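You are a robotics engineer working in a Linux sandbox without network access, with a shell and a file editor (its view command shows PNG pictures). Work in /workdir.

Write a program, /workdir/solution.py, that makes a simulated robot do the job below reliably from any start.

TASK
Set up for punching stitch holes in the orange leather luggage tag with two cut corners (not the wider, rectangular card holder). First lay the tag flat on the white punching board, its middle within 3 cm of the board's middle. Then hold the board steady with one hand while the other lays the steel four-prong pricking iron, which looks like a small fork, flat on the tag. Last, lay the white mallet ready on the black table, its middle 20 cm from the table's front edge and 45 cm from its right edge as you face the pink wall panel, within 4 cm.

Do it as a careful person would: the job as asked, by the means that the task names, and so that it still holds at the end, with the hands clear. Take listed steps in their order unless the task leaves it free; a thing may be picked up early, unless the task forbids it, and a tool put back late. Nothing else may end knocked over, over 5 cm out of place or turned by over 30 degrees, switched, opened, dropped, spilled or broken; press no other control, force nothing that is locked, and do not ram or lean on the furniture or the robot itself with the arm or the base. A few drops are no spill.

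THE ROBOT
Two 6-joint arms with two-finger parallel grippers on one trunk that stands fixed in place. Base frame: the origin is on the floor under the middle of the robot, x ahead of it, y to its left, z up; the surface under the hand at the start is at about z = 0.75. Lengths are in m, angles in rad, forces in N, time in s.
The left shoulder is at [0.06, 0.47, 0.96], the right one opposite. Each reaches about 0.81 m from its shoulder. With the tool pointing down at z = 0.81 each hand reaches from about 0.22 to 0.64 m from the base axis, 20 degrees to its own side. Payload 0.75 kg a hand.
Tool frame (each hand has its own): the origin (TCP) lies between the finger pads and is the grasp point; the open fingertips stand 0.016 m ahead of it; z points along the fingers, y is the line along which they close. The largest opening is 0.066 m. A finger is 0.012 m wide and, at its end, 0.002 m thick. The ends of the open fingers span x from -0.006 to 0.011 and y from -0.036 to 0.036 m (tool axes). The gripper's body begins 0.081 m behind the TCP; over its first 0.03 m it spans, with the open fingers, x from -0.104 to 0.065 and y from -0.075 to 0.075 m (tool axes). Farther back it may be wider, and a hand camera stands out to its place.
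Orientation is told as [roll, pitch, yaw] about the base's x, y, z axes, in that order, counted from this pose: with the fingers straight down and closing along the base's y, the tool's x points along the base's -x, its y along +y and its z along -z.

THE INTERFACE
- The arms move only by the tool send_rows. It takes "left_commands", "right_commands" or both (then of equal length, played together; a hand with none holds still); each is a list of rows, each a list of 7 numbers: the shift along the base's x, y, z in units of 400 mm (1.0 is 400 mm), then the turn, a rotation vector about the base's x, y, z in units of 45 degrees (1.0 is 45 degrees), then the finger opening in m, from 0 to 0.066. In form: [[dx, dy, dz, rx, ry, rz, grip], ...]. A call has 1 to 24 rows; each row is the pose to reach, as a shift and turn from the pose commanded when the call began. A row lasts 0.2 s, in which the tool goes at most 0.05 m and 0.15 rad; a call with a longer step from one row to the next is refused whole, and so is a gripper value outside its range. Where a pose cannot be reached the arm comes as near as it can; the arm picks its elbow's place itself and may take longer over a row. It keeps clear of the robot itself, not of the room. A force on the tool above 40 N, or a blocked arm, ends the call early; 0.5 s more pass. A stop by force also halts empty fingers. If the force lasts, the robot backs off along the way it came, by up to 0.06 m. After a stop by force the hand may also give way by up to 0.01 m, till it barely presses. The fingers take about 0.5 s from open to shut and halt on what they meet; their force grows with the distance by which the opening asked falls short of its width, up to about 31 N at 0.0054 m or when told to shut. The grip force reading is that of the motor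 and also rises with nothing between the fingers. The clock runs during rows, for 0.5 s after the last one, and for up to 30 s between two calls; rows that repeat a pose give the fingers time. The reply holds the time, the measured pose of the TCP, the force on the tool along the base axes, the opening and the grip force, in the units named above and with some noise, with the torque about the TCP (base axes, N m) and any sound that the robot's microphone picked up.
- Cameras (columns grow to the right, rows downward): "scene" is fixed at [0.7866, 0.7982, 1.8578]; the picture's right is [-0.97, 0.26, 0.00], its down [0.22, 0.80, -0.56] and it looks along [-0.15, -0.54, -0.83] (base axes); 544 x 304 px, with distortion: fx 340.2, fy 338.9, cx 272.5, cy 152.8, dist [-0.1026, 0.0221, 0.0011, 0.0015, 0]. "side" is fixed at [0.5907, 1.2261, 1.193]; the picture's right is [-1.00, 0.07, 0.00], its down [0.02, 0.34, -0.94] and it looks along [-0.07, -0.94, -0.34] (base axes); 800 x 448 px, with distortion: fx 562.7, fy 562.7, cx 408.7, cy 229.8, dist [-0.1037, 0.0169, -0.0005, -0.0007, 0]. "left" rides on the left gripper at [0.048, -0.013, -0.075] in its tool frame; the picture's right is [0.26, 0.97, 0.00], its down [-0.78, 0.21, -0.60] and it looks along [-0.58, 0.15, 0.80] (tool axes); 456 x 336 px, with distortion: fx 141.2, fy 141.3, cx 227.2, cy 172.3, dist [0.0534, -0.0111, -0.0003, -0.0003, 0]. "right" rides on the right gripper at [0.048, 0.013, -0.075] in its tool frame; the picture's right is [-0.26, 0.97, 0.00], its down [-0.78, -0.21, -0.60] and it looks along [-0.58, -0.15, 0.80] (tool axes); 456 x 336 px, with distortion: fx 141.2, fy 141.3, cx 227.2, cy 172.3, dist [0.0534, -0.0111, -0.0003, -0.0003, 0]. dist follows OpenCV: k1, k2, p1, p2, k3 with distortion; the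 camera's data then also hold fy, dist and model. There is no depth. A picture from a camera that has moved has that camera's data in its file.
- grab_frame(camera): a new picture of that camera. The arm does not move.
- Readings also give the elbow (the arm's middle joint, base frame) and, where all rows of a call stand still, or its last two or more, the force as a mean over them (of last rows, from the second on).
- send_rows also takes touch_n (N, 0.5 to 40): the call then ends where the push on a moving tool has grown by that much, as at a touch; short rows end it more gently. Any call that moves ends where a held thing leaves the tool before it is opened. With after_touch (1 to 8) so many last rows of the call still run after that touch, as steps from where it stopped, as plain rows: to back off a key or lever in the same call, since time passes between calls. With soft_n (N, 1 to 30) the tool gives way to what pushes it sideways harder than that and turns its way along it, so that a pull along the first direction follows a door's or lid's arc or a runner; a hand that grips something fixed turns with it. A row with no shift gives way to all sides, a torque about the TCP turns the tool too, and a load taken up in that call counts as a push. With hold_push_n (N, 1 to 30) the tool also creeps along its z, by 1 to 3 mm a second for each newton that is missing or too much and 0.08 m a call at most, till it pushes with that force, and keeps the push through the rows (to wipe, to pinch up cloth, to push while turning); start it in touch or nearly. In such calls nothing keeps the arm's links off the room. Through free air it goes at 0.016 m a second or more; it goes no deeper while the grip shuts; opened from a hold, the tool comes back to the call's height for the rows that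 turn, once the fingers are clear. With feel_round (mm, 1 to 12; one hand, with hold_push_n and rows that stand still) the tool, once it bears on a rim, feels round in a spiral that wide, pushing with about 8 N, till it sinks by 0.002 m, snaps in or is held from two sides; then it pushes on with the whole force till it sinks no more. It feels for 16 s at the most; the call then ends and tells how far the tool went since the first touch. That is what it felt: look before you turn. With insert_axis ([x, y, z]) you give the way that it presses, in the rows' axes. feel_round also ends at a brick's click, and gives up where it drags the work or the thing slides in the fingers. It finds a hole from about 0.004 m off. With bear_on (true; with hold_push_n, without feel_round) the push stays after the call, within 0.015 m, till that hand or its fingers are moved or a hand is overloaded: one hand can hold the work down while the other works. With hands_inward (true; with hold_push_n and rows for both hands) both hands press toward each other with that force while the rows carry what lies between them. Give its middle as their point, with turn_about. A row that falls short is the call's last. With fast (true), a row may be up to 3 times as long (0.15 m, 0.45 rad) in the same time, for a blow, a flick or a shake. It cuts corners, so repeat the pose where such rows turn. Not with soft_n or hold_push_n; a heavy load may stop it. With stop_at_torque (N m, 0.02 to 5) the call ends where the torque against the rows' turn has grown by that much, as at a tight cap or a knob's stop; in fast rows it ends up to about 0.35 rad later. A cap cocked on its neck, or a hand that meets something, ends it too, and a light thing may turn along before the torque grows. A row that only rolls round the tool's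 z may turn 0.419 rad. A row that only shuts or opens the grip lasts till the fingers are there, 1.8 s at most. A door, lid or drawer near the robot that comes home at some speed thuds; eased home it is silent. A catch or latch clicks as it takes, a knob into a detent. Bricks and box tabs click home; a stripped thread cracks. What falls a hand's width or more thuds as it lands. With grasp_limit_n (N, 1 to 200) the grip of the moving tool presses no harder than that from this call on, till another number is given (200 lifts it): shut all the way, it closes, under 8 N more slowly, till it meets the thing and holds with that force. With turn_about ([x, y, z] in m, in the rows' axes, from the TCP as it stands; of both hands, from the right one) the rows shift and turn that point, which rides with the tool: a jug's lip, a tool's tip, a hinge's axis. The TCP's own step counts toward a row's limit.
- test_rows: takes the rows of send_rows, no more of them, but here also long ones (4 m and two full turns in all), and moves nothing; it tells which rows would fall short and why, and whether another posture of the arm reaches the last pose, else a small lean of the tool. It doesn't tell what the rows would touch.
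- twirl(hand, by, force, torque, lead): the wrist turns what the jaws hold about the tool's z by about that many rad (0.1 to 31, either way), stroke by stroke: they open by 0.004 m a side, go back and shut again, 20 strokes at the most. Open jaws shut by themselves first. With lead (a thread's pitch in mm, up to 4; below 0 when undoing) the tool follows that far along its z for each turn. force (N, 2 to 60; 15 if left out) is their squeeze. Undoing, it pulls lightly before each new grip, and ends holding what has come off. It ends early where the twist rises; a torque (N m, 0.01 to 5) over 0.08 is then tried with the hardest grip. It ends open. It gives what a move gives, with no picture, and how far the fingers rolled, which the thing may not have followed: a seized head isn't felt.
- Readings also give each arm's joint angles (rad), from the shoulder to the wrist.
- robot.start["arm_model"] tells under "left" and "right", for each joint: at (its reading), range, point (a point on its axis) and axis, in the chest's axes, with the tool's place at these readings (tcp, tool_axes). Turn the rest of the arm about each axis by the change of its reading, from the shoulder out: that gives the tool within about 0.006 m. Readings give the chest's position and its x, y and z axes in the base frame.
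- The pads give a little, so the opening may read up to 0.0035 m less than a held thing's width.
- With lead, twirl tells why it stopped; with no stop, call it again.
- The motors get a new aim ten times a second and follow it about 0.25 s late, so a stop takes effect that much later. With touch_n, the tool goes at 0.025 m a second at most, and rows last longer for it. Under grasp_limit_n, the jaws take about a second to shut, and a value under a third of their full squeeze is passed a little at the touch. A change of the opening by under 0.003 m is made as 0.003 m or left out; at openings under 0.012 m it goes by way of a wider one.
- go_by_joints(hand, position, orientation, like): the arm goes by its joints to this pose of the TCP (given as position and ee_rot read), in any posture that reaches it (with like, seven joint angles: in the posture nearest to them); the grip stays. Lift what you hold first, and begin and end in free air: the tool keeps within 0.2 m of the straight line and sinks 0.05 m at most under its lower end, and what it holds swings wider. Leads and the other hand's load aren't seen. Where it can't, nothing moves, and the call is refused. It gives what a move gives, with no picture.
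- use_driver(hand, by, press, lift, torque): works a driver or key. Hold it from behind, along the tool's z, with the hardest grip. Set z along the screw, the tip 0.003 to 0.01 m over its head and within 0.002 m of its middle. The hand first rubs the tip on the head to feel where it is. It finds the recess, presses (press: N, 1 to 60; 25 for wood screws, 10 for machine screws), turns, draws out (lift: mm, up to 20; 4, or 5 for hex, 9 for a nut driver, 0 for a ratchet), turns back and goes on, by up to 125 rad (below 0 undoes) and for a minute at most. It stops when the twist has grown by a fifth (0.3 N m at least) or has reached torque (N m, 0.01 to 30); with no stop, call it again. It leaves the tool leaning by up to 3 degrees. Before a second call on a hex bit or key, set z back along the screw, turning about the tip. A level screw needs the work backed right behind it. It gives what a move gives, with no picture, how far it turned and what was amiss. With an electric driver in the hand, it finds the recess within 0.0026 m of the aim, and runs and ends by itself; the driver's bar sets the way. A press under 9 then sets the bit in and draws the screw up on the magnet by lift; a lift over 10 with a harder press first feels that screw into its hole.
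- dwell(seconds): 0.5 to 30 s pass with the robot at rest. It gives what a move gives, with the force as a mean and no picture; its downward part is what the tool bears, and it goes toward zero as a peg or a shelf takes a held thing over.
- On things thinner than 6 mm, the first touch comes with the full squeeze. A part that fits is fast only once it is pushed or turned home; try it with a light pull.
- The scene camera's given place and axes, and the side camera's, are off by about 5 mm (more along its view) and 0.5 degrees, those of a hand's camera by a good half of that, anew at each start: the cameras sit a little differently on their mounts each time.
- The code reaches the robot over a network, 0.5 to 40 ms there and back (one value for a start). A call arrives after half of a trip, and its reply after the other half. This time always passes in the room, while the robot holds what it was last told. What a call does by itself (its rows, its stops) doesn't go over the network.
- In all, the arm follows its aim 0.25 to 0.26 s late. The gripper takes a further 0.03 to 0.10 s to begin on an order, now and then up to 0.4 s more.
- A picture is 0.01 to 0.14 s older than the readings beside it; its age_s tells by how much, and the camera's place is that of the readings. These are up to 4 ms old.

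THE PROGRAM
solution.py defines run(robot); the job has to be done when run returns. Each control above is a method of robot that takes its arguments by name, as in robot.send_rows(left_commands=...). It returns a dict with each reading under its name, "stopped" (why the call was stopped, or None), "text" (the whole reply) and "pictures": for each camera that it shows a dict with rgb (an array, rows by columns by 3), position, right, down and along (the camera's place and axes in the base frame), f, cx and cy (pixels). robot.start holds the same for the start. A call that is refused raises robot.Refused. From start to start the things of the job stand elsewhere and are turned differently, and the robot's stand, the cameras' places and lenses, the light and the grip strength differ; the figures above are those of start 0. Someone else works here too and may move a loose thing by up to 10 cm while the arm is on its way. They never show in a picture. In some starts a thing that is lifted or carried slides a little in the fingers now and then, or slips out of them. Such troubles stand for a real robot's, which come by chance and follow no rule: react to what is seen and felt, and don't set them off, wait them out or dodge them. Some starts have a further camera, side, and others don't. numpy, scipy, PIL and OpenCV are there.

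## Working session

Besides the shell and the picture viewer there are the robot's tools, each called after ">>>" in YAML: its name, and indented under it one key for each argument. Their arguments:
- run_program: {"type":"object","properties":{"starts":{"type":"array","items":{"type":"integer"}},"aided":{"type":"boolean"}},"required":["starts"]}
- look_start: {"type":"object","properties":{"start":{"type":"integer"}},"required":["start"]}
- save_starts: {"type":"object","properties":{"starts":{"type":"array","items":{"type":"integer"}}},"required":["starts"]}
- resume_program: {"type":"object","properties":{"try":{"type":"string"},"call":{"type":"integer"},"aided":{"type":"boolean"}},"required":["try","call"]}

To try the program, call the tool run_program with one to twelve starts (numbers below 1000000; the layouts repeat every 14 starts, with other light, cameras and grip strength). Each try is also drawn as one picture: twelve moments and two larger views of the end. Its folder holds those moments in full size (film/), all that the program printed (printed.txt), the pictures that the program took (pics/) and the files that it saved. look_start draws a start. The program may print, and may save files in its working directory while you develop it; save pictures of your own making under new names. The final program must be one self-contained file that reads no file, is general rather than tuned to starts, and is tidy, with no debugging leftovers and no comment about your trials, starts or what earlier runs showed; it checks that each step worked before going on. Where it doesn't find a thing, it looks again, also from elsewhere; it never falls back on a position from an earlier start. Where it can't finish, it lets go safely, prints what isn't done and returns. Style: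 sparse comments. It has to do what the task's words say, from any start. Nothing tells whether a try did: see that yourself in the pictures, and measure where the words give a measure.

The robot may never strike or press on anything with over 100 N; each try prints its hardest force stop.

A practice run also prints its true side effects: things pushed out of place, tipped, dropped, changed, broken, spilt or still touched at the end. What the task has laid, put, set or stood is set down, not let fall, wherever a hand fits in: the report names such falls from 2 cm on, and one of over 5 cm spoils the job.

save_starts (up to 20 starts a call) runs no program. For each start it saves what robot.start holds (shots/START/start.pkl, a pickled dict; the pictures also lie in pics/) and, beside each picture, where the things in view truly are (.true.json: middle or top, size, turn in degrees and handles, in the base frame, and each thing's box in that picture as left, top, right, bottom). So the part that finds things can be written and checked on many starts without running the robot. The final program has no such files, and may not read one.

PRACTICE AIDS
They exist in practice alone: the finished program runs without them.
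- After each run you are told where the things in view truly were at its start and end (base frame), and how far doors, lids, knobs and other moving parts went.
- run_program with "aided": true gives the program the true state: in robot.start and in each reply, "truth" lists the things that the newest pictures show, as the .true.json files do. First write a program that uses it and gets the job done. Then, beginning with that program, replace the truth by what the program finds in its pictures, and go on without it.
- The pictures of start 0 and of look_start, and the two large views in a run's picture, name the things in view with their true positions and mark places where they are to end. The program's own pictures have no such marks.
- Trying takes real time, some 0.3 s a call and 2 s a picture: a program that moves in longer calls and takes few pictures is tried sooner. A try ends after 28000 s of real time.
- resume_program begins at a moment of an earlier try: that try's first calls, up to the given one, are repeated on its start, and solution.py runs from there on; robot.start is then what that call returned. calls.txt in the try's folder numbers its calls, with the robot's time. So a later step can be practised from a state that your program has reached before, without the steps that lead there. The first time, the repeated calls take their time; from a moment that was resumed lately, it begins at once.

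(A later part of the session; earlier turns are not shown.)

View /tmp/m.png

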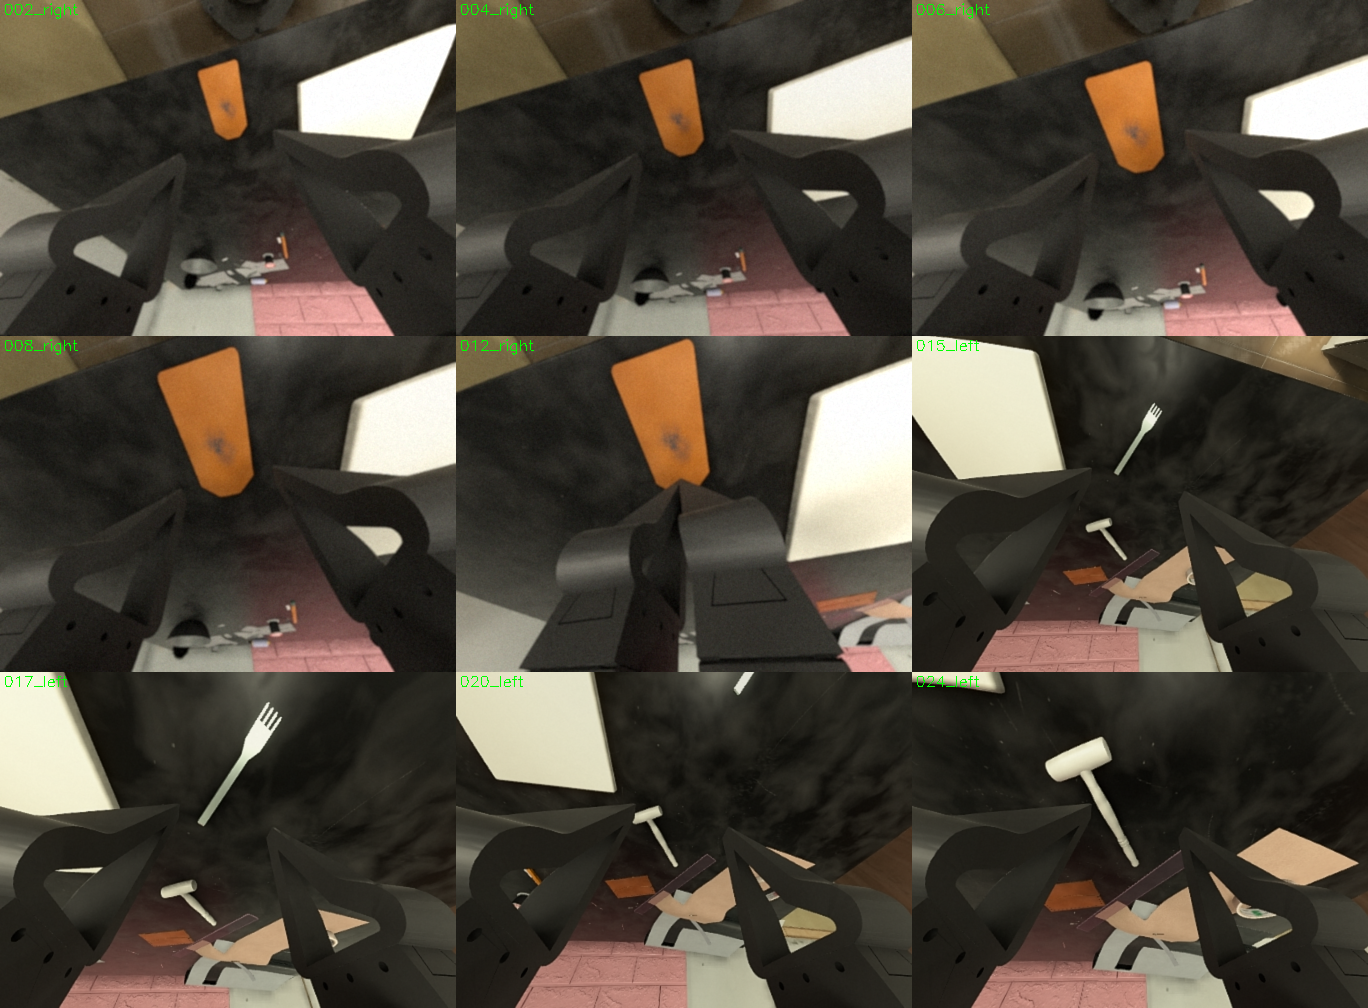

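```bash
cd /workdir; cat > dev/geo.py <<'E'
import numpy as np, cv2
from scipy.spatial.transform import Rotation as Rot
R0=np.diag([-1.,1,-1])
def rv(v): return Rot.from_rotvec(v).as_matrix()
def eeR(r): return Rot.from_euler('xyz',r).as_matrix()@R0
class Cam:
    def __init__(s,p):
        s.rgb=p.get('rgb'); s.p=np.array(p['position'],float)
        M=np.array([p['right'],p['down'],p['along']],float).T
        u,_,vt=np.linalg.svd(M); s.R=u@vt
        s.K=np.array([[p['f'],0,p['cx']],[0,p.get('fy',p['f']),p['cy']],[0,0,1.]])
        s.d=np.array(p.get('dist',[0]*5),float)
    def project(s,P):
        P=np.asarray(P,float); q=(P-s.p)@s.R
        z=np.maximum(q[...,2],1e-3); x=q[...,0]/z; y=q[...,1]/z
        r2=np.minimum(x*x+y*y,4.5); k1,k2,p1,p2,k3=s.d
        g=1+r2*(k1+r2*(k2+r2*k3))
        xd=x*g+2*p1*x*y+p2*(r2+2*x*x); yd=y*g+p1*(r2+2*y*y)+2*p2*x*y
        return np.stack([s.K[0,0]*xd+s.K[0,2],s.K[1,1]*yd+s.K[1,2]],-1)
    def norm(s,uv):
        n=cv2.undistortPointsIter(np.asarray(uv,float).reshape(-1,1,2),s.K,s.d,None,None,(3,30,1e-9))[:,0]
        return np.c_[n,np.ones(len(n))]
    def rays(s,uv): return s.norm(uv)@s.R.T
    def ground(s,uv,z):
        r=s.rays(uv); return s.p+r*((z-s.p[2])/r[:,2])[:,None]
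    def top(s,x0,x1,y0,y1,res,z):
        xs=np.arange(x1,x0,-res); ys=np.arange(y1,y0,-res)
        X,Y=np.meshgrid(xs,ys,indexing='ij')
        uv=s.project(np.stack([X,Y,np.full_like(X,z)],-1)).astype(np.float32)
        return cv2.remap(s.rgb,uv[...,0],uv[...,1],cv2.INTER_CUBIC)
def tri(cams,uvs):
    A=np.zeros((3,3));b=np.zeros(3)
    for c,uv in zip(cams,uvs):
        r=c.rays([uv])[0]; r/=np.linalg.norm(r); M=np.eye(3)-np.outer(r,r); A+=M;b+=M@c.p
    return np.linalg.solve(A,b)
E
cat > solution.py <<'E'
import numpy as np, pickle, time
from scipy.spatial.transform import Rotation as Rot
R0=np.diag([-1.,1,-1])
def rv(v): return Rot.from_rotvec(v).as_matrix()
def eeR(r): return Rot.from_euler('xyz',r).as_matrix()@R0
def run(robot):
    log=[]
    st=robot.start
    T={t['name']:t for t in st['truth'] if 'centre' in t}
    cmd={h:(np.array(st[h+'_position']),eeR(st[h+'_ee_rot'])) for h in('left','right')}
    def move(h,p,R,g=0.066,**k):
        p0,R0_=cmd[h]; p=np.array(p)
        dv=Rot.from_matrix(R@R0_.T).as_rotvec()
        n=int(max(np.linalg.norm(p-p0)/0.035,np.linalg.norm(dv)/0.14))+1
        rows=[list((p-p0)*i/n/0.4)+list(dv*i/n/(np.pi/4))+[g] for i in range(1,n+1)]
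        rows=(rows+[rows[-1]]*2)[:24]
        r=robot.send_rows(**{h+'_commands':rows},**k)
        cmd[h]=(p,R)
        print(h,'cmd',p.round(4),Rot.from_matrix(R@R0).as_euler('xyz').round(3),'->',r[h+'_position'],r[h+'_ee_rot'],r[h+'_contact_force'],r['time'],r['stopped'])
        return r
    B=np.array(T['punching board']['centre'])
    rng=np.random.default_rng(int(B[0]*1000))
    move('left',[0.35,0.35,1.0],R0); move('right',[0.35,-0.35,1.0],R0)
    for h,sg in(('right',-1),('left',1)):
        S=np.array([0.06,0.47*sg,0.96]); n=0
        while n<16:
            yaw=rng.uniform(-1.5,1.5)-sg*0.6; lean=rng.uniform(-0.2,0.6); roll=rng.uniform(-.2,.2)
            R=rv([0,0,yaw])@rv([0,-lean,0])@rv([roll,0,0])@R0
            p=B+[rng.uniform(-.15,.15),sg*rng.uniform(-.05,.3),rng.uniform(.08,.25)]
            w=p-R[:,2]*0.2
            if np.linalg.norm(w-S)>0.585 or w[0]<0.22 or p[0]<0.28: continue
            c=p+R@[0.048,-0.013*sg,-0.075]
            ax=R@np.array([[0.26*sg,0.97,0],[-0.78,0.21*sg,-0.6],[-0.58,0.15*sg,0.8]]).T
            a=np.radians(T['punching board']['yaw'])
            C=B+np.array([[i*.1,j*.075,0] for i in(-1,1) for j in(-1,1)])@rv([0,0,a]).T
            q=(C-c)@ax
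            if (q[:,2]<0.03).any(): continue
            u=227+141*q[:,0]/q[:,2]; v=172+141*q[:,1]/q[:,2]
            if ((u>25)&(u<430)&(v>15)&(v<140)).sum()<4: continue
            r=move(h,p,R); f=robot.grab_frame(camera=h); n+=1
            log.append((h,p,R,r,f))
        move(h,[0.35,0.35*sg,1.0],R0)
    pickle.dump((st,log),open('log.pkl','wb'))
E
python3 - <<'E'
import sys; sys.path.insert(0,'/workdir/dev')
from geo import *
import pickle
d=pickle.load(open('/workdir/shots/0/start.pkl','rb'))
a,b=Cam(d['pictures']['scene']),Cam(d['pictures']['side'])
print(tri([a,b],[(440,232),(677,307)]), tri([a,b],[(410,263),(610,375)]), tri([a,b],[(318,21),(493,138)]))
for z in(.83,.85,.87): print(b.ground([(677,307),(493,138),(677,347)],z))
print(b.ground([(610,375),(465,161),(205,164)],.75))
E
```

```text
[0.16211499 0.56426422 0.82458529] [0.2732196  0.6161256  0.75430196] [ 0.18407428 -0.57384754  0.84709154]
[[ 0.17038993  0.57471909  0.83      ]
 [ 0.16955304 -0.65542819  0.83      ]
 [ 0.22397258  0.674212    0.83      ]]
[[ 0.19354751  0.61060784  0.85      ]
 [ 0.19275673 -0.55176272  0.85      ]
 [ 0.24417795  0.70461905  0.85      ]]
[[ 0.21670509  0.6464966   0.87      ]
 [ 0.21596042 -0.44809726  0.87      ]
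 [ 0.26438332  0.73502611  0.87      ]]
[[ 0.27290935  0.61099556  0.75      ]
 [ 0.26341935 -0.65868327  0.75      ]
 [ 1.15876569 -0.68791598  0.75      ]]
```

>>> run_program:
  starts: [1,2,3,5]
  aided: true

```text
start 1: the program ran to its end; ended at 81 s after 68 calls; force stops 0; side effects: none; picture: runs/003_start1/film.png
truly, at the start (base frame, m): leather luggage tag middle [0.284, -0.183, 0.751], turned 0.0 degrees; punching board top [0.417, 0.012, 0.761], turned 85.0 degrees; punching board middle [0.417, 0.012, 0.756], turned 175.0 degrees; four-prong pricking iron middle [0.377, 0.138, 0.752], turned 2.0 degrees; mallet middle [0.261, 0.245, 0.757], turned 168.0 degrees; black work table top [0.61, 0.008, 0.75], turned -90.0 degrees; tape backing scrap middle [0.638, -0.101, 0.75], its own corners [[0.621, -0.1, 0.75], [0.623, -0.108, 0.75], [0.652, -0.103, 0.75], [0.65, -0.096, 0.75]], 100% lying open; pencil middle [0.674, -0.088, 0.754], turned -176.0 degrees; metal bowl middle [0.67, -0.368, 0.771], turned -90.0 degrees; thread reel middle [0.735, -0.143, 0.765], turned -115.0 degrees; leather card holder middle [0.656, 0.117, 0.751], turned -69.0 degrees; clear ruler middle [0.65, 0.212, 0.752], turned 151.0 degrees; long leather sliver middle [0.809, -0.248, 0.751], its own corners [[0.774, -0.271, 0.751], [0.778, -0.277, 0.751], [0.817, -0.251, 0.752], [0.84, -0.219, 0.752]], 100% lying open; smudged leather panel middle [0.811, -0.135, 0.751], its own corners [[0.771, -0.093, 0.751], [0.788, -0.193, 0.751], [0.846, -0.175, 0.751], [0.837, -0.078, 0.751]], 100% lying open; long leather tab middle [0.819, -0.187, 0.752], its own corners [[0.83, -0.122, 0.753], [0.764, -0.223, 0.751], [0.805, -0.251, 0.751], [0.87,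 -0.152, 0.753]], 100% lying open
truly, at the end (base frame, m): leather luggage tag middle [0.284, -0.183, 0.751], turned 0.0 degrees; punching board top [0.417, 0.012, 0.761], turned 85.0 degrees; punching board middle [0.417, 0.012, 0.756], turned 175.0 degrees; four-prong pricking iron middle [0.377, 0.138, 0.752], turned 2.0 degrees; mallet middle [0.261, 0.245, 0.757], turned 168.0 degrees; black work table top [0.61, 0.008, 0.75], turned -90.0 degrees; double-sided tape roll middle [0.591, 0.456, 0.758], turned -90.0 degrees; lining cloth middle [0.652, 0.344, 0.756], its own corners [[0.49, 0.526, 0.75], [0.461, 0.37, 0.75], [0.722, 0.162, 0.751], [0.818, 0.365, 0.756]], 100% lying open; metal bowl middle [0.67, -0.368, 0.771], turned -90.0 degrees; clear ruler middle [0.65, 0.212, 0.752], turned 151.0 degrees
[-0.194 -0.255  1.716] -> [0.3745, -0.0377, 0.974] [-0.166, -0.26, 1.707] [-10.6, -15.8, -4.3] 37.4 None
right cmd [ 0.35 -0.35  1.  ] [0. 0. 0.] -> [0.3515, -0.347, 1.0003] [0.004, 0.0, 0.007] [12.9, 5.7, 1.2] 41.0 None
left cmd [0.3666 0.182  0.9645] [-0.132 -0.403 -0.471] -> [0.3658, 0.1844, 0.972] [-0.15, -0.406, -0.462] [2.3, 0.2, 6.3] 42.9 None
left cmd [0.507  0.1372 0.9882] [ 0.104 -0.586 -1.938] -> [0.5057, 0.1383, 0.989] [0.068, -0.593, -1.929] [-22.4, 9.6, -4.5] 45.8 None
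left cmd [0.3602 0.0985 0.9892] [ 0.144 -0.332 -1.769] -> [0.3615, 0.0988, 0.9789] [0.091, -0.318, -1.763] [12.4, -12.1, 0.1] 47.7 None
left cmd [0.2836 0.2173 1.0055] [-0.186 -0.329 -0.014] -> [0.2851, 0.2166, 1.0055] [-0.182, -0.325, -0.021] [9.9, -10.7, 1.0] 51.1 None
left cmd [0.3711 0.1042 0.9841] [-0.079 -0.476 -1.687] -> [0.3686, 0.1063, 0.9868] [-0.114, -0.475, -1.674] [-14.3, 9.8, -4.2] 54.4 None
left cmd [0.455  0.1108 0.9808] [ 0.179 -0.295 -1.823] -> [0.4515, 0.1122, 0.9831] [0.14, -0.3, -1.817] [-14.4, 11.7, -3.8] 55.9 None
left cmd [0.3711 0.0609 1.0017] [-0.165 -0.278 -0.378] -> [0.3713, 0.0622, 0.9849] [-0.155, -0.246, -0.384] [3.9, -3.9, -6.0] 58.8 None
left cmd [0.4886 0.2212 0.9868] [ 0.161 -0.584 -1.416] -> [0.4864, 0.2221, 0.9897] [0.138, -0.585, -1.414] [-10.9, 2.3, -1.7] 61.4 None
left cmd [0.3419 0.136  0.9962] [ 0.135 -0.29  -1.978] -> [0.3419, 0.1388, 0.9847] [0.075, -0.286, -1.965] [1.8, -0.5, -8.8] 63.3 None
left cmd [0.3935 0.273  1.002 ] [-0.191 -0.319 -0.564] -> [0.3935, 0.2717, 0.9989] [-0.215, -0.3, -0.566] [13.7, -7.0, 2.4] 66.2 None
left cmd [0.3118 0.1121 1.0003] [-0.1   -0.521 -0.418] -> [0.3109, 0.1166, 1.0043] [-0.11, -0.52, -0.417] [-6.4, 11.4, -1.4] 68.3 None
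left cmd [0.4536 0.2641 0.9554] [-0.149 -0.481 -0.818] -> [0.4494, 0.2653, 0.9588] [-0.171, -0.478, -0.817] [-14.2, 3.2, -1.5] 70.7 None
left cmd [0.3388 0.3028 0.9884] [ 0.13  -0.582 -0.794] -> [0.3388, 0.3036, 0.9896] [0.105, -0.569, -0.793] [13.0, -4.8, 1.2] 72.4 None
left cmd [0.4038 0.2376 1.001 ] [ 0.057 -0.531 -1.132] -> [0.4005, 0.2396, 1.0044] [0.03, -0.532, -1.127] [-11.5, 5.8, -4.4] 73.9 None
left cmd [0.4218 0.3043 0.998 ] [-0.042 -0.51  -0.919] -> [0.4216, 0.306, 1.0003] [-0.068, -0.506, -0.913] [5.8, -2.3, 1.4] 75.3 None
left cmd [0.3391 0.1473 0.9993] [-0.185 -0.586 -1.329] -> [0.3381, 0.1508, 1.0033] [-0.211, -0.585, -1.318] [-11.4, 8.5, -4.3] 77.4 None
left cmd [0.35 0.35 1.  ] [0. 0. 0.] -> [0.3476, 0.35, 1.0019] [-0.009, 0.007, -0.011] [-6.5, 2.5, -6.3] 80.5 None

start 2: the program ran to its end; ended at 92 s after 68 calls; force stops 0; side effects: none; picture: runs/003_start2/film.png
truly, at the start (base frame, m): leather luggage tag middle [0.386, -0.234, 0.751], turned 0.0 degrees; punching board top [0.453, -0.025, 0.761], turned 92.0 degrees; punching board middle [0.453, -0.025, 0.756], turned -178.0 degrees; four-prong pricking iron middle [0.367, 0.098, 0.752], turned -19.0 degrees; mallet middle [0.372, 0.253, 0.757], turned 170.0 degrees; black work table top [0.66, -0.042, 0.75], turned -90.0 degrees; leather card holder middle [0.706, 0.067, 0.751], turned -69.0 degrees; clear ruler middle [0.7, 0.162, 0.752], turned 151.0 degrees; pencil middle [0.724, -0.138, 0.754], turned -176.0 degrees
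truly, at the end (base frame, m): leather luggage tag middle [0.386, -0.234, 0.751], turned 0.0 degrees; punching board top [0.453, -0.025, 0.761], turned 92.0 degrees; punching board middle [0.453, -0.025, 0.756], turned -178.0 degrees; four-prong pricking iron middle [0.367, 0.098, 0.752], turned -19.0 degrees; mallet middle [0.372, 0.253, 0.757], turned 170.0 degrees; black work table top [0.66, -0.042, 0.75], turned -90.0 degrees; double-sided tape roll middle [0.641, 0.406, 0.758], turned -90.0 degrees; lining cloth middle [0.702, 0.294, 0.756], its own corners [[0.54, 0.476, 0.75], [0.511, 0.32, 0.75], [0.772, 0.112, 0.751], [0.868, 0.315, 0.756]], 100% lying open; metal bowl middle [0.72, -0.418, 0.771], turned -90.0 degrees
537, -0.1072, 0.9622] [0.145, -0.511, 0.302] [-4.0, -5.0, 2.0] 45.6 None
right cmd [ 0.35 -0.35  1.  ] [0. 0. 0.] -> [0.3498, -0.3498, 0.9966] [-0.002, 0.019, 0.001] [-0.3, 1.4, -9.7] 48.2 None
left cmd [0.3778 0.1867 0.9385] [-0.149 -0.481 -0.324] -> [0.3779, 0.1869, 0.9473] [-0.171, -0.487, -0.318] [1.1, 0.7, 5.5] 50.3 None
left cmd [0.5297 0.2176 0.9956] [-0.193 -0.594 -1.239] -> [0.5293, 0.2184, 0.9995] [-0.225, -0.588, -1.225] [-19.7, 4.4, -4.5] 52.7 None
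left cmd [0.393  0.0167 0.9693] [-0.185 -0.395 -1.732] -> [0.3955, 0.0191, 0.9714] [-0.223, -0.396, -1.719] [-18.1, 18.7, -4.6] 55.1 None
left cmd [0.5513 0.1379 0.9747] [ 0.101 -0.422 -1.411] -> [0.5505, 0.1364, 0.9571] [0.038, -0.405, -1.4] [25.4, -15.3, 2.9] 57.2 None
left cmd [0.3159 0.0268 0.9837] [ 0.047 -0.47  -0.276] -> [0.3154, 0.028, 0.9887] [0.035, -0.473, -0.279] [-5.7, 16.9, -3.9] 59.8 None
left cmd [ 0.3302 -0.0156  0.9808] [ 0.086 -0.502 -0.485] -> [0.3276, -0.0138, 0.9839] [0.077, -0.501, -0.487] [-7.2, 17.2, -1.6] 61.2 None
left cmd [0.5079 0.0919 0.9937] [ 0.154 -0.545 -2.053] -> [0.5063, 0.0912, 0.9942] [0.112, -0.555, -2.04] [-25.1, 14.7, -7.1] 64.4 None
left cmd [0.3781 0.2079 0.9488] [-0.198 -0.48  -0.351] -> [0.3802, 0.2093, 0.9463] [-0.208, -0.463, -0.353] [12.7, -7.8, -0.5] 67.8 None
left cmd [0.4937 0.1856 0.9743] [ 0.014 -0.586 -1.546] -> [0.4909, 0.1863, 0.9787] [-0.021, -0.588, -1.539] [-17.5, 5.6, -2.7] 70.3 None
left cmd [0.4188 0.0434 0.9977] [ 0.166 -0.25  -1.675] -> [0.4192, 0.0458, 1.0008] [0.134, -0.255, -1.669] [-14.5, 17.5, -7.2] 72.3 None
left cmd [ 0.3643 -0.0378  0.9811] [-0.09  -0.428 -0.293] -> [0.3647, -0.0363, 0.9834] [-0.098, -0.426, -0.3] [-10.0, 21.7, -6.2] 75.3 None
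left cmd [0.375  0.1555 1.0028] [ 0.18  -0.443 -1.856] -> [0.3772, 0.1529, 0.9983] [0.127, -0.445, -1.841] [11.7, -10.8, 0.5] 78.5 None
left cmd [0.3519 0.1609 0.9767] [-0.001 -0.582 -0.618] -> [0.354, 0.1602, 0.9758] [-0.012, -0.567, -0.621] [9.7, -9.1, -1.4] 81.3 None
left cmd [0.4046 0.0581 0.9909] [-0.161 -0.433 -1.956] -> [0.4067, 0.0604, 0.9947] [-0.206, -0.436, -1.934] [-21.3, 17.7, -7.2] 84.5 None
left cmd [0.4225 0.0931 0.9492] [ 0.059 -0.53  -1.589] -> [0.422, 0.0928, 0.9386] [-0.003, -0.517, -1.578] [16.2, -12.8, -1.4] 86.2 None
left cmd [ 0.337  -0.0108  0.9869] [ 0.183  0.01  -1.999] -> [0.3391, -0.0086, 0.9904] [0.146, 0.0, -1.995] [-12.3, 24.5, -9.1] 88.2 None
left cmd [0.35 0.35 1.  ] [0. 0. 0.] -> [0.3526, 0.3485, 1.0021] [-0.012, 0.009, -0.004] [8.6, -3.3, -0.8] 92.2 None

start 3: the program ran to its end; ended at 78 s after 68 calls; force stops 0; side effects: none; picture: runs/003_start3/film.png
truly, at the start (base frame, m): leather luggage tag middle [0.291, -0.188, 0.751], turned 0.0 degrees; punching board top [0.312, 0.074, 0.761], turned -100.0 degrees; punching board middle [0.312, 0.074, 0.756], turned -10.0 degrees; four-prong pricking iron middle [0.306, 0.254, 0.752], turned -45.0 degrees; mallet middle [0.359, 0.458, 0.757], turned 40.0 degrees; black work table top [0.61, 0.058, 0.75], turned -90.0 degrees; clear ruler middle [0.65, 0.262, 0.752], turned 151.0 degrees; lining cloth middle [0.652, 0.394, 0.756], its own corners [[0.49, 0.576, 0.75], [0.461, 0.42, 0.75], [0.722, 0.212, 0.751], [0.817, 0.415, 0.756]], 100% lying open; leather card holder middle [0.656, 0.168, 0.751], turned -69.0 degrees; double-sided tape roll middle [0.591, 0.506, 0.758], turned -90.0 degrees; pencil middle [0.674, -0.038, 0.754], turned -176.0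 degrees
truly, at the end (base frame, m): leather luggage tag middle [0.291, -0.188, 0.751], turned 0.0 degrees; punching board top [0.312, 0.074, 0.761], turned -100.0 degrees; punching board middle [0.312, 0.074, 0.756], turned -10.0 degrees; four-prong pricking iron middle [0.306, 0.254, 0.752], turned -45.0 degrees; mallet middle [0.359, 0.458, 0.757], turned 40.0 degrees; black work table top [0.61, 0.058, 0.75], turned -90.0 degrees; double-sided tape roll middle [0.591, 0.506, 0.758], turned -90.0 degrees; lining cloth middle [0.652, 0.394, 0.756], its own corners [[0.49, 0.576, 0.75], [0.461, 0.42, 0.75], [0.722, 0.212, 0.751], [0.817, 0.415, 0.756]], 100% lying open; clear ruler middle [0.65, 0.262, 0.752], turned 151.0 degrees; metal bowl middle [0.67, -0.318, 0.771], turned -90.0 degrees; leather card holder middle [0.656, 0.168, 0.751], turned -69.0 degrees
8   1.324] -> [0.3252, -0.0786, 0.9208] [-0.131, -0.555, 1.312] [11.0, 13.6, -1.8] 33.8 None
right cmd [ 0.35 -0.35  1.  ] [0. 0. 0.] -> [0.3471, -0.3494, 0.9964] [0.003, 0.019, 0.01] [-0.7, 0.6, -8.7] 36.7 None
left cmd [0.4027 0.3101 1.0057] [ 0.143 -0.523 -1.752] -> [0.4003, 0.3097, 1.0085] [0.122, -0.536, -1.747] [-13.9, 0.5, -5.0] 40.2 None
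left cmd [0.3396 0.2001 0.9541] [-0.165 -0.581 -2.071] -> [0.3384, 0.2036, 0.9574] [-0.192, -0.588, -2.053] [-9.8, 4.5, -1.1] 42.0 None
left cmd [0.4236 0.1223 0.9686] [ 0.187 -0.287 -2.002] -> [0.4213, 0.1248, 0.9699] [0.159, -0.302, -2.002] [-11.5, 10.1, -1.9] 43.7 None
left cmd [0.3182 0.101  0.9986] [-0.095 -0.144 -1.945] -> [0.3197, 0.1029, 0.9891] [-0.134, -0.148, -1.937] [-1.0, 2.7, -5.5] 45.4 None
left cmd [0.4556 0.3141 1.0023] [-0.005 -0.594 -1.772] -> [0.4541, 0.314, 1.0042] [-0.033, -0.602, -1.76] [-16.8, -0.1, -4.5] 48.0 None
left cmd [0.3154 0.3431 1.    ] [-0.019 -0.417 -0.664] -> [0.317, 0.3427, 1.0009] [-0.04, -0.41, -0.662] [12.9, -2.5, 4.0] 50.5 None
left cmd [0.3631 0.1962 1.004 ] [-0.032 -0.409 -1.579] -> [0.3625, 0.1986, 1.0059] [-0.052, -0.414, -1.569] [-11.9, 8.2, -5.6] 52.8 None
left cmd [0.4312 0.1577 0.9463] [-0.197 -0.594 -1.985] -> [0.4297, 0.1582, 0.9462] [-0.229, -0.604, -1.965] [-19.6, 8.7, -2.4] 54.5 None
left cmd [0.3013 0.2957 1.0049] [ 0.128 -0.56  -1.664] -> [0.3012, 0.296, 1.0043] [0.087, -0.571, -1.656] [12.8, -4.4, 3.1] 56.6 None
left cmd [0.3126 0.2787 0.9934] [-0.088 -0.592 -1.534] -> [0.3109, 0.2806, 0.9958] [-0.103, -0.602, -1.531] [-11.4, 3.8, -5.1] 58.0 None
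left cmd [0.4614 0.1272 0.9419] [ 0.075 -0.482 -2.088] -> [0.4618, 0.1303, 0.941] [0.047, -0.499, -2.077] [-18.8, 11.0, -3.2] 60.6 None
left cmd [0.2853 0.2902 0.9919] [ 0.117 -0.55  -1.9  ] -> [0.2875, 0.2891, 0.9904] [0.08, -0.56, -1.894] [12.6, -6.4, 0.8] 63.1 None
left cmd [0.2942 0.2495 0.9774] [-0.136 -0.524 -0.898] -> [0.2956, 0.2489, 0.9779] [-0.155, -0.519, -0.896] [9.5, -5.1, 2.8] 65.4 None
left cmd [0.3467 0.1318 0.947 ] [-0.103 -0.384 -2.09 ] -> [0.346, 0.1342, 0.9483] [-0.131, -0.398, -2.076] [-13.0, 10.9, -2.5] 68.2 None
left cmd [0.3218 0.3579 1.0045] [-0.191 -0.552 -0.742] -> [0.3231, 0.3563, 1.0069] [-0.209, -0.55, -0.744] [13.3, -2.8, 2.5] 71.1 None
left cmd [0.4021 0.1843 0.9463] [ 0.009 -0.582 -2.021] -> [0.4003, 0.1862, 0.9491] [-0.019, -0.597, -2.004] [-13.1, 6.5, -1.7] 73.8 None
left cmd [0.35 0.35 1.  ] [0. 0. 0.] -> [0.3486, 0.3496, 0.9932] [0.002, 0.017, -0.007] [1.3, -0.3, -9.4] 77.8 None

start 5: the program ran to its end; ended at 77 s after 68 calls; force stops 0; side effects: none; picture: runs/003_start5/film.png
truly, at the start (base frame, m): leather luggage tag middle [0.273, -0.334, 0.751], turned 0.0 degrees; punching board top [0.348, -0.042, 0.761], turned -90.0 degrees; punching board middle [0.348, -0.042, 0.756], turned 0.0 degrees; four-prong pricking iron middle [0.308, 0.107, 0.752], turned 27.0 degrees; mallet middle [0.555, 0.101, 0.757], turned -23.0 degrees; black work table top [0.66, -0.042, 0.75], turned -90.0 degrees; metal bowl middle [0.72, -0.418, 0.771], turned -90.0 degrees; pencil middle [0.724, -0.138, 0.754], turned -176.0 degrees; thread reel middle [0.785, -0.193, 0.765], turned -115.0 degrees; leather card holder middle [0.706, 0.067, 0.751], turned -69.0 degrees; clear ruler middle [0.7, 0.162, 0.752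], turned 151.0 degrees
truly, at the end (base frame, m): leather luggage tag middle [0.273, -0.334, 0.751], turned 0.0 degrees; punching board top [0.348, -0.042, 0.761], turned -90.0 degrees; punching board middle [0.348, -0.042, 0.756], turned 0.0 degrees; four-prong pricking iron middle [0.308, 0.107, 0.752], turned 27.0 degrees; mallet middle [0.555, 0.101, 0.757], turned -23.0 degrees; black work table top [0.66, -0.042, 0.75], turned -90.0 degrees; double-sided tape roll middle [0.641, 0.406, 0.758], turned -90.0 degrees; lining cloth middle [0.702, 0.294, 0.756], its own corners [[0.54, 0.476, 0.75], [0.511, 0.32, 0.75], [0.772, 0.112, 0.751], [0.868, 0.315, 0.756]], 100% lying open; metal bowl middle [0.72, -0.418, 0.771], turned -90.0 degrees
017] -> [0.2907, -0.2304, 0.9698] [-0.14, -0.599, 1.998] [13.1, 3.4, -0.1] 38.0 None
right cmd [ 0.35 -0.35  1.  ] [0. 0. 0.] -> [0.348, -0.3492, 1.0044] [0.002, -0.007, 0.011] [-9.1, -2.7, -2.6] 41.9 None
left cmd [0.3924 0.2148 1.0052] [ 0.033 -0.577 -1.415] -> [0.3894, 0.2158, 1.0121] [-0.005, -0.579, -1.405] [-13.8, 4.6, -4.0] 45.1 None
left cmd [0.4873 0.194  0.9794] [ 0.085 -0.598 -1.543] -> [0.4861, 0.1936, 0.9872] [0.046, -0.598, -1.532] [-18.5, 5.8, -4.4] 46.6 None
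left cmd [0.3536 0.0564 0.9951] [ 0.171 -0.355 -2.021] -> [0.3529, 0.0615, 1.0026] [0.134, -0.361, -2.016] [-14.0, 15.4, -6.4] 48.8 None
left cmd [0.4805 0.1713 1.0038] [ 0.02  -0.498 -1.428] -> [0.4795, 0.1732, 1.0095] [-0.016, -0.501, -1.429] [-18.0, 9.7, -5.4] 50.8 None
left cmd [0.3209 0.2262 0.9781] [-0.163 -0.446 -0.497] -> [0.3244, 0.2267, 0.9829] [-0.183, -0.433, -0.496] [13.2, -8.2, 1.4] 53.1 None
left cmd [0.3409 0.0465 0.9234] [ 0.057 -0.559 -1.999] -> [0.3406, 0.0497, 0.9293] [0.016, -0.567, -1.983] [-14.4, 13.2, -1.8] 56.3 None
left cmd [0.4828 0.121  0.9577] [ 0.131 -0.524 -1.961] -> [0.4815, 0.1218, 0.9626] [0.082, -0.534, -1.948] [-21.8, 10.7, -4.2] 58.3 None
left cmd [0.3625 0.1955 1.0059] [-0.02  -0.588 -1.918] -> [0.3675, 0.1932, 1.0036] [-0.079, -0.593, -1.894] [15.5, -9.8, 1.3] 60.3 None
left cmd [0.4669 0.1294 0.9954] [ 0.053 -0.484 -1.454] -> [0.4632, 0.1355, 0.9987] [0.011, -0.483, -1.448] [-16.0, 11.3, -2.7] 62.1 None
left cmd [0.434  0.1371 1.0046] [-0.133 -0.398 -1.234] -> [0.4366, 0.1406, 0.9941] [-0.181, -0.379, -1.224] [13.2, -9.3, -0.6] 63.5 None
left cmd [0.4965 0.111  0.9678] [-0.101 -0.461 -1.68 ] -> [0.4946, 0.111, 0.973] [-0.143, -0.464, -1.668] [-27.5, 15.8, -7.7] 65.2 None
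left cmd [0.4617 0.2197 0.9974] [-0.129 -0.584 -1.567] -> [0.465, 0.2187, 0.9906] [-0.2, -0.578, -1.539] [16.1, -6.4, -0.1] 67.0 None
left cmd [0.3352 0.059  0.9562] [-0.098 -0.535 -1.597] -> [0.3335, 0.0607, 0.9618] [-0.14, -0.534, -1.59] [1.5, 1.0, 1.1] 69.2 None
left cmd [0.3001 0.1421 0.9511] [ 0.133 -0.568 -2.013] -> [0.2991, 0.1413, 0.9525] [0.068, -0.569, -1.997] [13.0, -10.9, 0.6] 70.8 None
left cmd [0.3467 0.1214 0.9894] [-0.176 -0.591 -1.836] -> [0.3438, 0.1239, 0.9973] [-0.216, -0.596, -1.833] [-16.4, 10.0, -5.2] 72.2 None
left cmd [0.3823 0.0966 0.998 ] [ 0.026 -0.405 -1.484] -> [0.3805, 0.0993, 0.9887] [-0.037, -0.381, -1.471] [-1.5, 2.6, -6.9] 73.9 None
left cmd [0.35 0.35 1.  ] [0. 0. 0.] -> [0.3528, 0.3451, 1.005] [-0.016, 0.01, -0.004] [14.8, -7.4, 1.5] 77.1 None
```

```bash
cd /workdir; python3 - <<'E'
import sys; sys.path.insert(0,'dev')
from geo import *
import pickle
out=[]
for h in('left','right'):
    ims=[]
    for s in(1,2,3,5):
        st,log=pickle.load(open(f'runs/003_start{s}/log.pkl','rb'))
        ims+=[f['pictures'][h]['rgb'] for hh,p,R,r,f in log if hh==h]
    for s in range(20):
        ims.append(pickle.load(open(f'shots/{s}/start.pkl','rb'))['pictures'][h]['rgb'])
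    ims=np.array(ims,float)
    m=np.percentile(ims.max(-1),92,axis=0)
    m=cv2.resize(np.clip(m*1.3,0,255).astype(np.uint8),None,fx=2,fy=2); m=cv2.cvtColor(m,8)
    for x in range(0,456,50): cv2.line(m,(2*x,0),(2*x,672),(0,160,0),1)
    for y in range(0,336,50): cv2.line(m,(0,2*y),(912,2*y),(0,160,0),1)
    out.append(m)
cv2.imwrite('/tmp/m.png',np.hstack(out))
E
```

```text
(no output)
```

View /tmp/m.png

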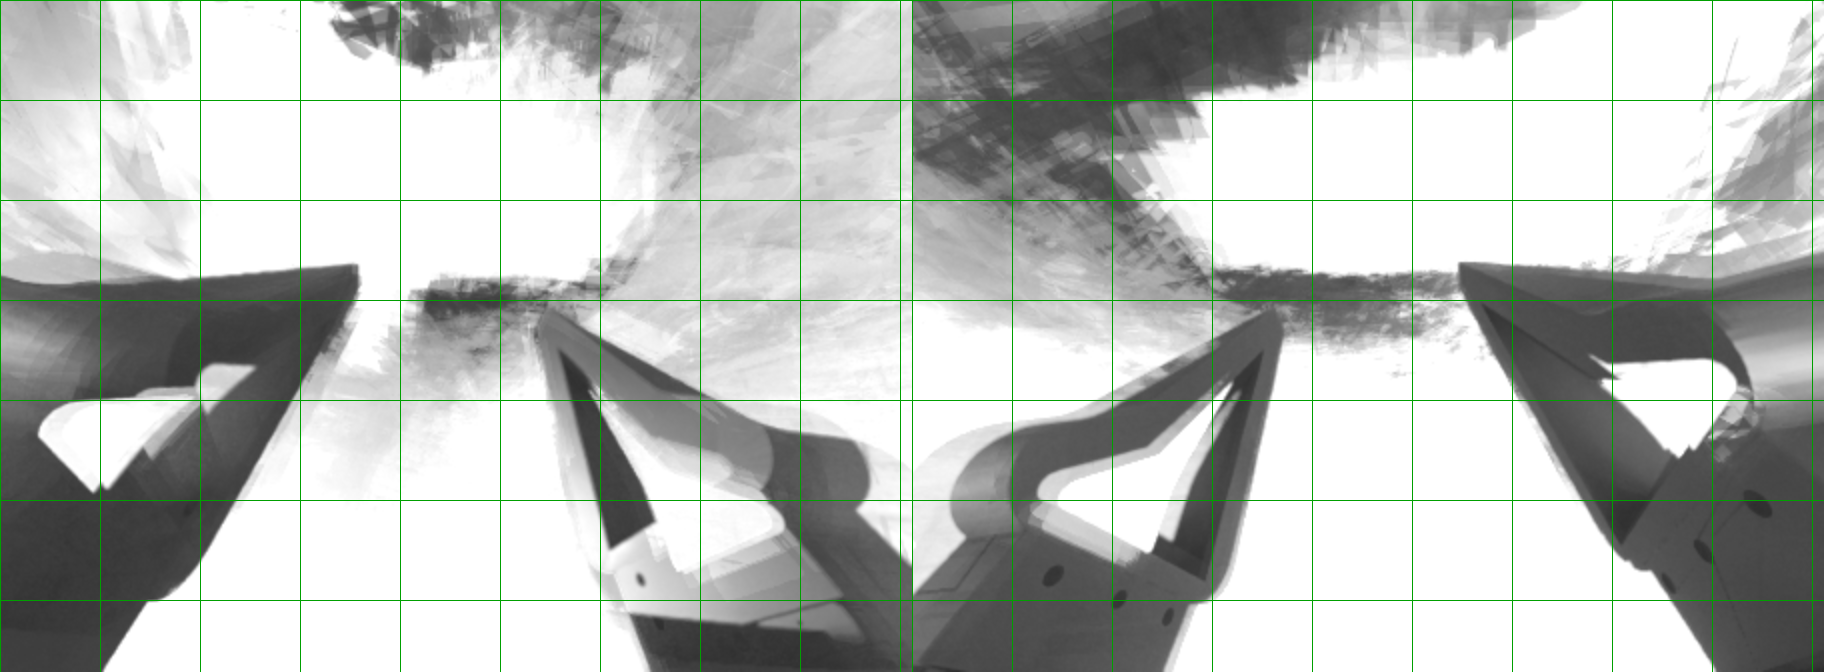

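```bash
cd /workdir; cat > dev/cal1.py <<'E'
import sys; sys.path.insert(0,'/workdir/dev')
from geo import *
import pickle
from scipy.optimize import least_squares
from scipy.ndimage import map_coordinates
def fmask(h):
    m=np.zeros((336,456),np.uint8)
    for P in([(184,126),(186,148),(105,290),(58,336),(0,336),(0,128),(95,132)],[(272,146),(378,198),(456,218),(456,336),(318,336),(290,290),(262,162)]):
        cv2.fillPoly(m,[np.array(P)],1)
    return m if h=='left' else m[:,::-1].copy()
def board_pts(cam,h,B):
    g=cam.rgb.astype(np.float32).min(-1); fm=fmask(h)
    uv=cam.project(B); u,v=np.clip(uv,0,[455,335]).astype(int)
    lev=np.median(g[max(v-3,0):v+4,max(u-3,0):u+4])
    m=((g>0.55*lev)&(fm==0)).astype(np.uint8)
    n,lab=cv2.connectedComponents(m); m=(lab==lab[v,u]).astype(np.uint8)
    c=max(cv2.findContours(m,cv2.RETR_EXTERNAL,cv2.CHAIN_APPROX_NONE)[0],key=len)[:,0].astype(float)
    ok=(cv2.dilate(fm,np.ones((7,7)))[c[:,1].astype(int),c[:,0].astype(int)]==0)&(c[:,0]>3)&(c[:,1]>3)&(c[:,0]<452)
    t=np.roll(c,-3,0)-np.roll(c,3,0); nrm=np.c_[-t[:,1],t[:,0]]; nrm/=np.linalg.norm(nrm,axis=1)[:,None]+1e-9
    c,nrm=c[ok],nrm[ok]
    s=np.arange(-3,3.01,.25); P=c[:,None]+s[None,:,None]*nrm[:,None]
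    pr=map_coordinates(g,[P[...,1],P[...,0]],order=1)
    d=np.abs(np.gradient(pr,axis=1))**2
    off=(d*s).sum(1)/d.sum(1)
    return c+off[:,None]*nrm
def hull_dist(H,pts):
    a=H; b=np.roll(H,-1,0); e=b-a; n=np.c_[e[:,1],-e[:,0]]; n/=np.linalg.norm(n,axis=1)[:,None]
    if ((H.mean(0)-a[0])@n[0])>0: n=-n
    return (pts@n.T-(a*n).sum(1)).max(1)
def corners(B,yaw,L=.2,W=.15,zt=.7615,zb=.751):
    C=np.array([[i*L/2,j*W/2,0] for i in(-1,1) for j in(-1,1)])@rv([0,0,yaw]).T+[B[0],B[1],0]
    return np.r_[C+[0,0,zt],C+[0,0,zb]]
def fit(cam,pts,C):
    n=cam.norm(pts)[:,:2]
    def res(x):
        q=(C-(cam.p+x[:3]))@(rv(x[3:])@cam.R); q=q[:,:2]/q[:,2:]
        H=q[cv2.convexHull(q.astype(np.float32),returnPoints=False)[:,0]]
        return np.r_[hull_dist(H,n)*141,x[:3]*5,x[3:]*1]
    r=least_squares(res,np.zeros(6),x_scale=[.01]*3+[.03]*3,diff_step=None)
    r=least_squares(res,r.x,x_scale=[.01]*3+[.03]*3,loss='soft_l1',f_scale=.3)
    return r.x,np.sqrt(np.mean(r.fun**2))
if __name__=='__main__':
  D=[]
  for s in(1,2,3,5):
    st,log=pickle.load(open(f'/workdir/runs/003_start{s}/log.pkl','rb'))
    T={t['name']:t for t in st['truth'] if 'centre' in t}['punching board']
    for i,(h,p,R,r,f) in enumerate(log):
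        cam=Cam(f['pictures'][h]); pts=board_pts(cam,h,np.array(T['centre']))
        x,e=fit(cam,pts,corners(T['centre'],np.radians(T['yaw'])))
        tcp=np.array(r[h+'_position']); Rt=eeR(r[h+'_ee_rot'])
        dt=cam.p+x[:3]+rv(x[3:])@(tcp-cam.p)-tcp
        q=np.array(r[h+'_joint angles'])
        D.append(dict(s=s,h=h,q=q,dt=dt,dr=x[3:],e=e,tcp=tcp,Rt=Rt,am=st['arm_model'][h],pts=pts,cam=cam,T=T))
        if s in(1,3) and i%16<8: print(s,h[0],'e%.2f'%e,'dtcp',(dt*1e3).round(0),'dr',np.degrees(x[3:]).round(1),'tool',np.degrees(Rt.T@x[3:]).round(1),'q',q[[0,1,3,4,5,6]].round(1))
  pickle.dump(D,open('/workdir/dev/cal1.pkl','wb'))
E
python3 dev/cal1.py
```

```text
1 r e0.25 dtcp [  4. -17.  -4.] dr [ 0.5 -1.1  3.9] tool [-0.6 -0.4 -4. ] q [ 0.7  0.4  1.4  0.5  1.1 -1.5]
1 r e0.22 dtcp [  5. -22. -10.] dr [ 1.7 -0.9  4.1] tool [-0.9 -1.1 -4.3] q [ 0.5  0.2  1.7  0.6  1.3 -1.8]
1 r e0.22 dtcp [  2. -15.  -3.] dr [-0.1 -1.5  3.5] tool [ 0.   0.4 -3.8] q [ 0.7  0.5  1.1  0.4  1.3 -0.9]
1 r e0.30 dtcp [  5. -19.  -3.] dr [ 0.7 -1.2  3.9] tool [-1.   0.1 -4. ] q [ 0.8  0.2  1.6  0.6  1.1 -1. ]
1 r e0.22 dtcp [  2. -20.  -8.] dr [ 1.  -1.4  3.7] tool [-0.5 -0.5 -4. ] q [ 0.6  0.3  1.5  0.5  1.2 -1.5]
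1 r e0.22 dtcp [  2. -16.  -4.] dr [-0.1 -1.4  3.7] tool [-0.3 -0.  -3.9] q [ 0.7  0.4  1.4  0.4  1.  -1.2]
1 r e0.24 dtcp [-16. -24.  -7.] dr [ 0.4 -2.3  2.4] tool [ 0.5 -1.2 -3.1] q [ 0.3  0.3  1.5  0.4  1.2 -0.7]
1 r e0.17 dtcp [ -2. -16.  -3.] dr [-1.4 -2.   3.7] tool [-0.1 -0.1 -4.5] q [ 1.   0.   2.  -0.1  0.5  0.4]
1 l e0.15 dtcp [ 3. 11.  1.] dr [-3.5  1.1  1.1] tool [ 2.9 -1.  -2.3] q [ 0.7 -0.   2.   0.1  0.8  0.2]
1 l e0.30 dtcp [ 3. 16.  6.] dr [-6.2 -0.8  1.2] tool [-3.  -5.6  0.3] q [ 0.4  0.6  1.   0.6  1.4 -1.5]
1 l e0.23 dtcp [5. 5. 3.] dr [-4.2  1.4  0.5] tool [ 0.4 -4.3 -1. ] q [ 0.8  0.3  1.5  0.2  1.1 -1. ]
1 l e0.13 dtcp [-4.  9.  3.] dr [-2.4  2.   0.2] tool [ 2.3  1.8 -1.3] q [ 0.9 -0.3  2.1 -0.2  1.   0.9]
1 l e0.34 dtcp [6. 7. 4.] dr [-5.1  0.7  1.1] tool [-0.3 -5.2 -0.5] q [ 0.7  0.3  1.5  0.5  1.2 -1.2]
1 l e0.23 dtcp [-1.  7.  3.] dr [-4.5 -0.4  0.5] tool [-1.5 -4.2 -0.6] q [ 0.7  0.4  1.2  0.2  1.2 -1.2]
1 l e0.11 dtcp [-0.  0.  1.] dr [-1.9  1.3  0.3] tool [ 2.1  0.4 -0.9] q [0.9 0.4 1.4 0.  1.1 0.5]
1 l e0.24 dtcp [ 1. 22. -0.] dr [-5.6 -1.5  2.2] tool [-1.7 -5.5 -2.3] q [ 0.4  0.2  1.7  0.5  0.9 -1.3]/workdir/dev/cal1.py:24: RuntimeWarning: invalid value encountered in divide
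  off=(d*s).sum(1)/d.sum(1)
Traceback (most recent call last):
  File "/workdir/dev/cal1.py", line 49, in <module>
    x,e=fit(cam,pts,corners(T['centre'],np.radians(T['yaw'])))
        ~~~^^^^^^^^^^^^^^^^^^^^^^^^^^^^^^^^^^^^^^^^^^^^^^^^^^^
  File "/workdir/dev/cal1.py", line 39, in fit
    r=least_squares(res,np.zeros(6),x_scale=[.01]*3+[.03]*3,diff_step=None)
ValueError: Residuals are not finite in the initial point.
```

```bash
cd /workdir; sed -i 's|off=(d\*s).sum(1)/d.sum(1)|off=(d*s).sum(1)/(d.sum(1)+1e-9)|; s|if s in(1,3) and i%16<8: print|if 0: print|' dev/cal1.py; python3 dev/cal1.py; cat > dev/cal2.py <<'E'
import sys; sys.path.insert(0,'/workdir/dev')
from cal1 import *
np.set_printoptions(suppress=True,linewidth=160)
D=pickle.load(open('/workdir/dev/cal1.pkl','rb'))
J=[0,1,3,4,5,6]
def fk(am,q):
    R=np.eye(3);t=np.zeros(3);ax=[];pt=[]
    for j in J:
        a=np.array(am['axis'][j]);a/=np.linalg.norm(a);p=np.array(am['point'][j])
        ax.append(R@a);pt.append(R@p+t+[0,0,.96])
        Rj=rv(a*(q[j]-am['at'][j])); t=t+R@(p-Rj@p); R=R@Rj
    return R@am['tcp']+t+[0,0,.96],R@np.array(am['tool_axes']).T,np.array(ax),np.array(pt)
if __name__=='__main__':
  for s in(1,2,3,5):
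    for h in('left','right'):
        DD=[d for d in D if d['s']==s and d['h']==h and d['e']<.4]
        out=[]
        for d in DD:
            p,R,ax,pt=fk(d['am'],d['q'])
            Jm=np.r_[np.cross(ax,p-pt).T,ax.T]
            dq=np.linalg.solve(Jm,np.r_[d['dt'],d['dr']])
            out.append(np.degrees(dq))
            fe=p-d['tcp']
        out=np.array(out); print(s,h,len(DD),'mean',out.mean(0).round(1),'sd',out.std(0).round(1),'fk',(fe*1e3).round(1))
        if s==2:
            for d,o in list(zip(DD,out))[:10]: print('    ',o.round(1),d['q'][J].round(1))
E
python3 dev/cal2.py
```

```text
1 left 16 mean [-3.6 -1.8  3.6  6.4 -2.5 -6. ] sd [1.9 0.9 2.  2.6 1.4 3.3] fk [0.2 0.4 0.1]
1 right 15 mean [-2.1 -2.1  4.3  1.1 -1.1 -7.1] sd [0.7 1.3 2.2 0.8 1.5 1. ] fk [ 0.1  0.  -0.1]
2 left 10 mean [ 0.8 -1.1  2.3 -1.1 -2.  -1.3] sd [1.2 1.6 2.9 1.4 1.8 2. ] fk [-0.3  0.3 -0.1]
     [ 0.7 -1.9  3.6 -1.3 -3.  -1.4] [ 0.8  0.7  0.8  0.4  1.6 -1. ]
     [ 2.5  1.6 -2.3 -2.5  1.4  0.7] [ 1.2  0.4  1.4 -0.4  1.2  1.1]
     [ 2.2  1.2 -1.5 -2.7  0.6  0.7] [ 1.2  0.5  1.2 -0.4  1.1  0.9]
     [-1.1 -3.7  7.7  1.5 -5.  -5.1] [ 0.4  0.4  1.4  0.6  1.2 -1.4]
     [ 0.6 -1.6  2.9 -1.  -2.8 -0.8] [ 0.8  0.5  1.   0.1  1.3 -0.8]
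     [ 1.8 -0.1  0.6 -2.6 -1.2  0.9] [ 1.1  0.6  1.  -0.3  1.2  0.8]
     [-1.2 -1.7  3.4  1.2 -2.6 -4. ] [ 0.6  0.1  1.7  0.4  1.1 -1.3]
     [ 0.4 -1.8  2.2 -0.7 -2.1 -1.2] [ 0.9 -0.   2.  -0.2  0.6  0.4]
     [ 0.3 -2.8  5.4 -1.1 -3.8 -2.4] [ 0.7  0.7  0.8  0.5  1.7 -1.2]
     [ 1.4 -0.3  0.8 -1.9 -1.5  0.2] [ 1.1  0.7  0.8 -0.1  1.6 -0.9]
2 right 15 mean [ 0.3 -0.4  1.9 -1.6 -1.8  1.3] sd [1.6 2.  1.9 4.8 1.7 5.5] fk [-0.1  0.1  0. ]
     [-0.5 -0.8  2.5 -0.3 -1.1 -0.4] [ 0.6  0.3  1.8  0.7  0.8 -1.6]
     [ 0.5 -0.8  1.  -2.1 -0.7  2.2] [ 0.8 -0.   2.   0.3  0.7 -0.8]
     [-0.3 -0.9  1.7 -2.4 -1.1  2. ] [ 0.6  0.3  1.5  0.4  1.3 -1.4]
     [ 2.1 -0.1  0.1 -4.6 -0.4  5.2] [ 1.   0.1  1.9 -0.5  0.8  1. ]
     [-0.4 -1.1  2.3 -1.7 -1.4  1.2] [ 0.6  0.3  1.6  0.5  1.1 -1.5]
     [ -4.2   6.1   2.4  15.3  -6.5 -18. ] [ 0.4 -0.3  2.4  0.3  0.5 -0.3]
     [ 2.4 -0.   0.6 -5.3 -1.1  6. ] [ 1.1  0.1  1.7 -0.4  1.   0.7]
     [-0.4 -1.6  3.6 -1.6 -2.1  0.8] [ 0.5  0.4  1.4  0.6  1.2 -1.5]
     [ 0.9 -0.8  0.9 -2.9 -1.   3.1] [ 0.7 -0.1  2.1 -0.1  0.6  0.3]
     [ 0.3 -3.7  7.3 -2.7 -4.5  1.2] [ 0.4  0.6  1.   0.6  1.5 -1.2]
3 left 13 mean [-4.6 -1.5  2.4  1.8  1.7 -4. ] sd [2.3 1.3 1.3 1.3 1.8 2.6] fk [ 0.4  0.3 -0.2]
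3 right 0 mean nan sd nan fk [ 0.4  0.3 -0.2]
5 left 16 mean [-0.3 -2.   4.7 -1.  -3.6 -3.1] sd [0.7 0.9 1.  1.  0.6 1.3] fk [-0.2 -0.1  0.2]
5 right 12 mean [-2.8 -1.6  3.3  3.6 -0.9 -2.6] sd [1.6 0.8 1.4 1.7 1.  2.6] fk [0.1 0.2 0.5]/workdir/dev/cal2.py:24: RuntimeWarning: Mean of empty slice.
  out=np.array(out); print(s,h,len(DD),'mean',out.mean(0).round(1),'sd',out.std(0).round(1),'fk',(fe*1e3).round(1))
numpy/_core/_methods.py:144: RuntimeWarning: invalid value encountered in scalar divide
  ret = ret.dtype.type(ret / rcount)
numpy/_core/_methods.py:222: RuntimeWarning: Degrees of freedom <= 0 for slice
  ret = _var(a, axis=axis, dtype=dtype, out=out, ddof=ddof,
numpy/_core/_methods.py:180: RuntimeWarning: invalid value encountered in divide
  arrmean = um.true_divide(arrmean, div, out=arrmean,
numpy/_core/_methods.py:214: RuntimeWarning: invalid value encountered in scalar divide
  ret = ret.dtype.type(ret / rcount)
```

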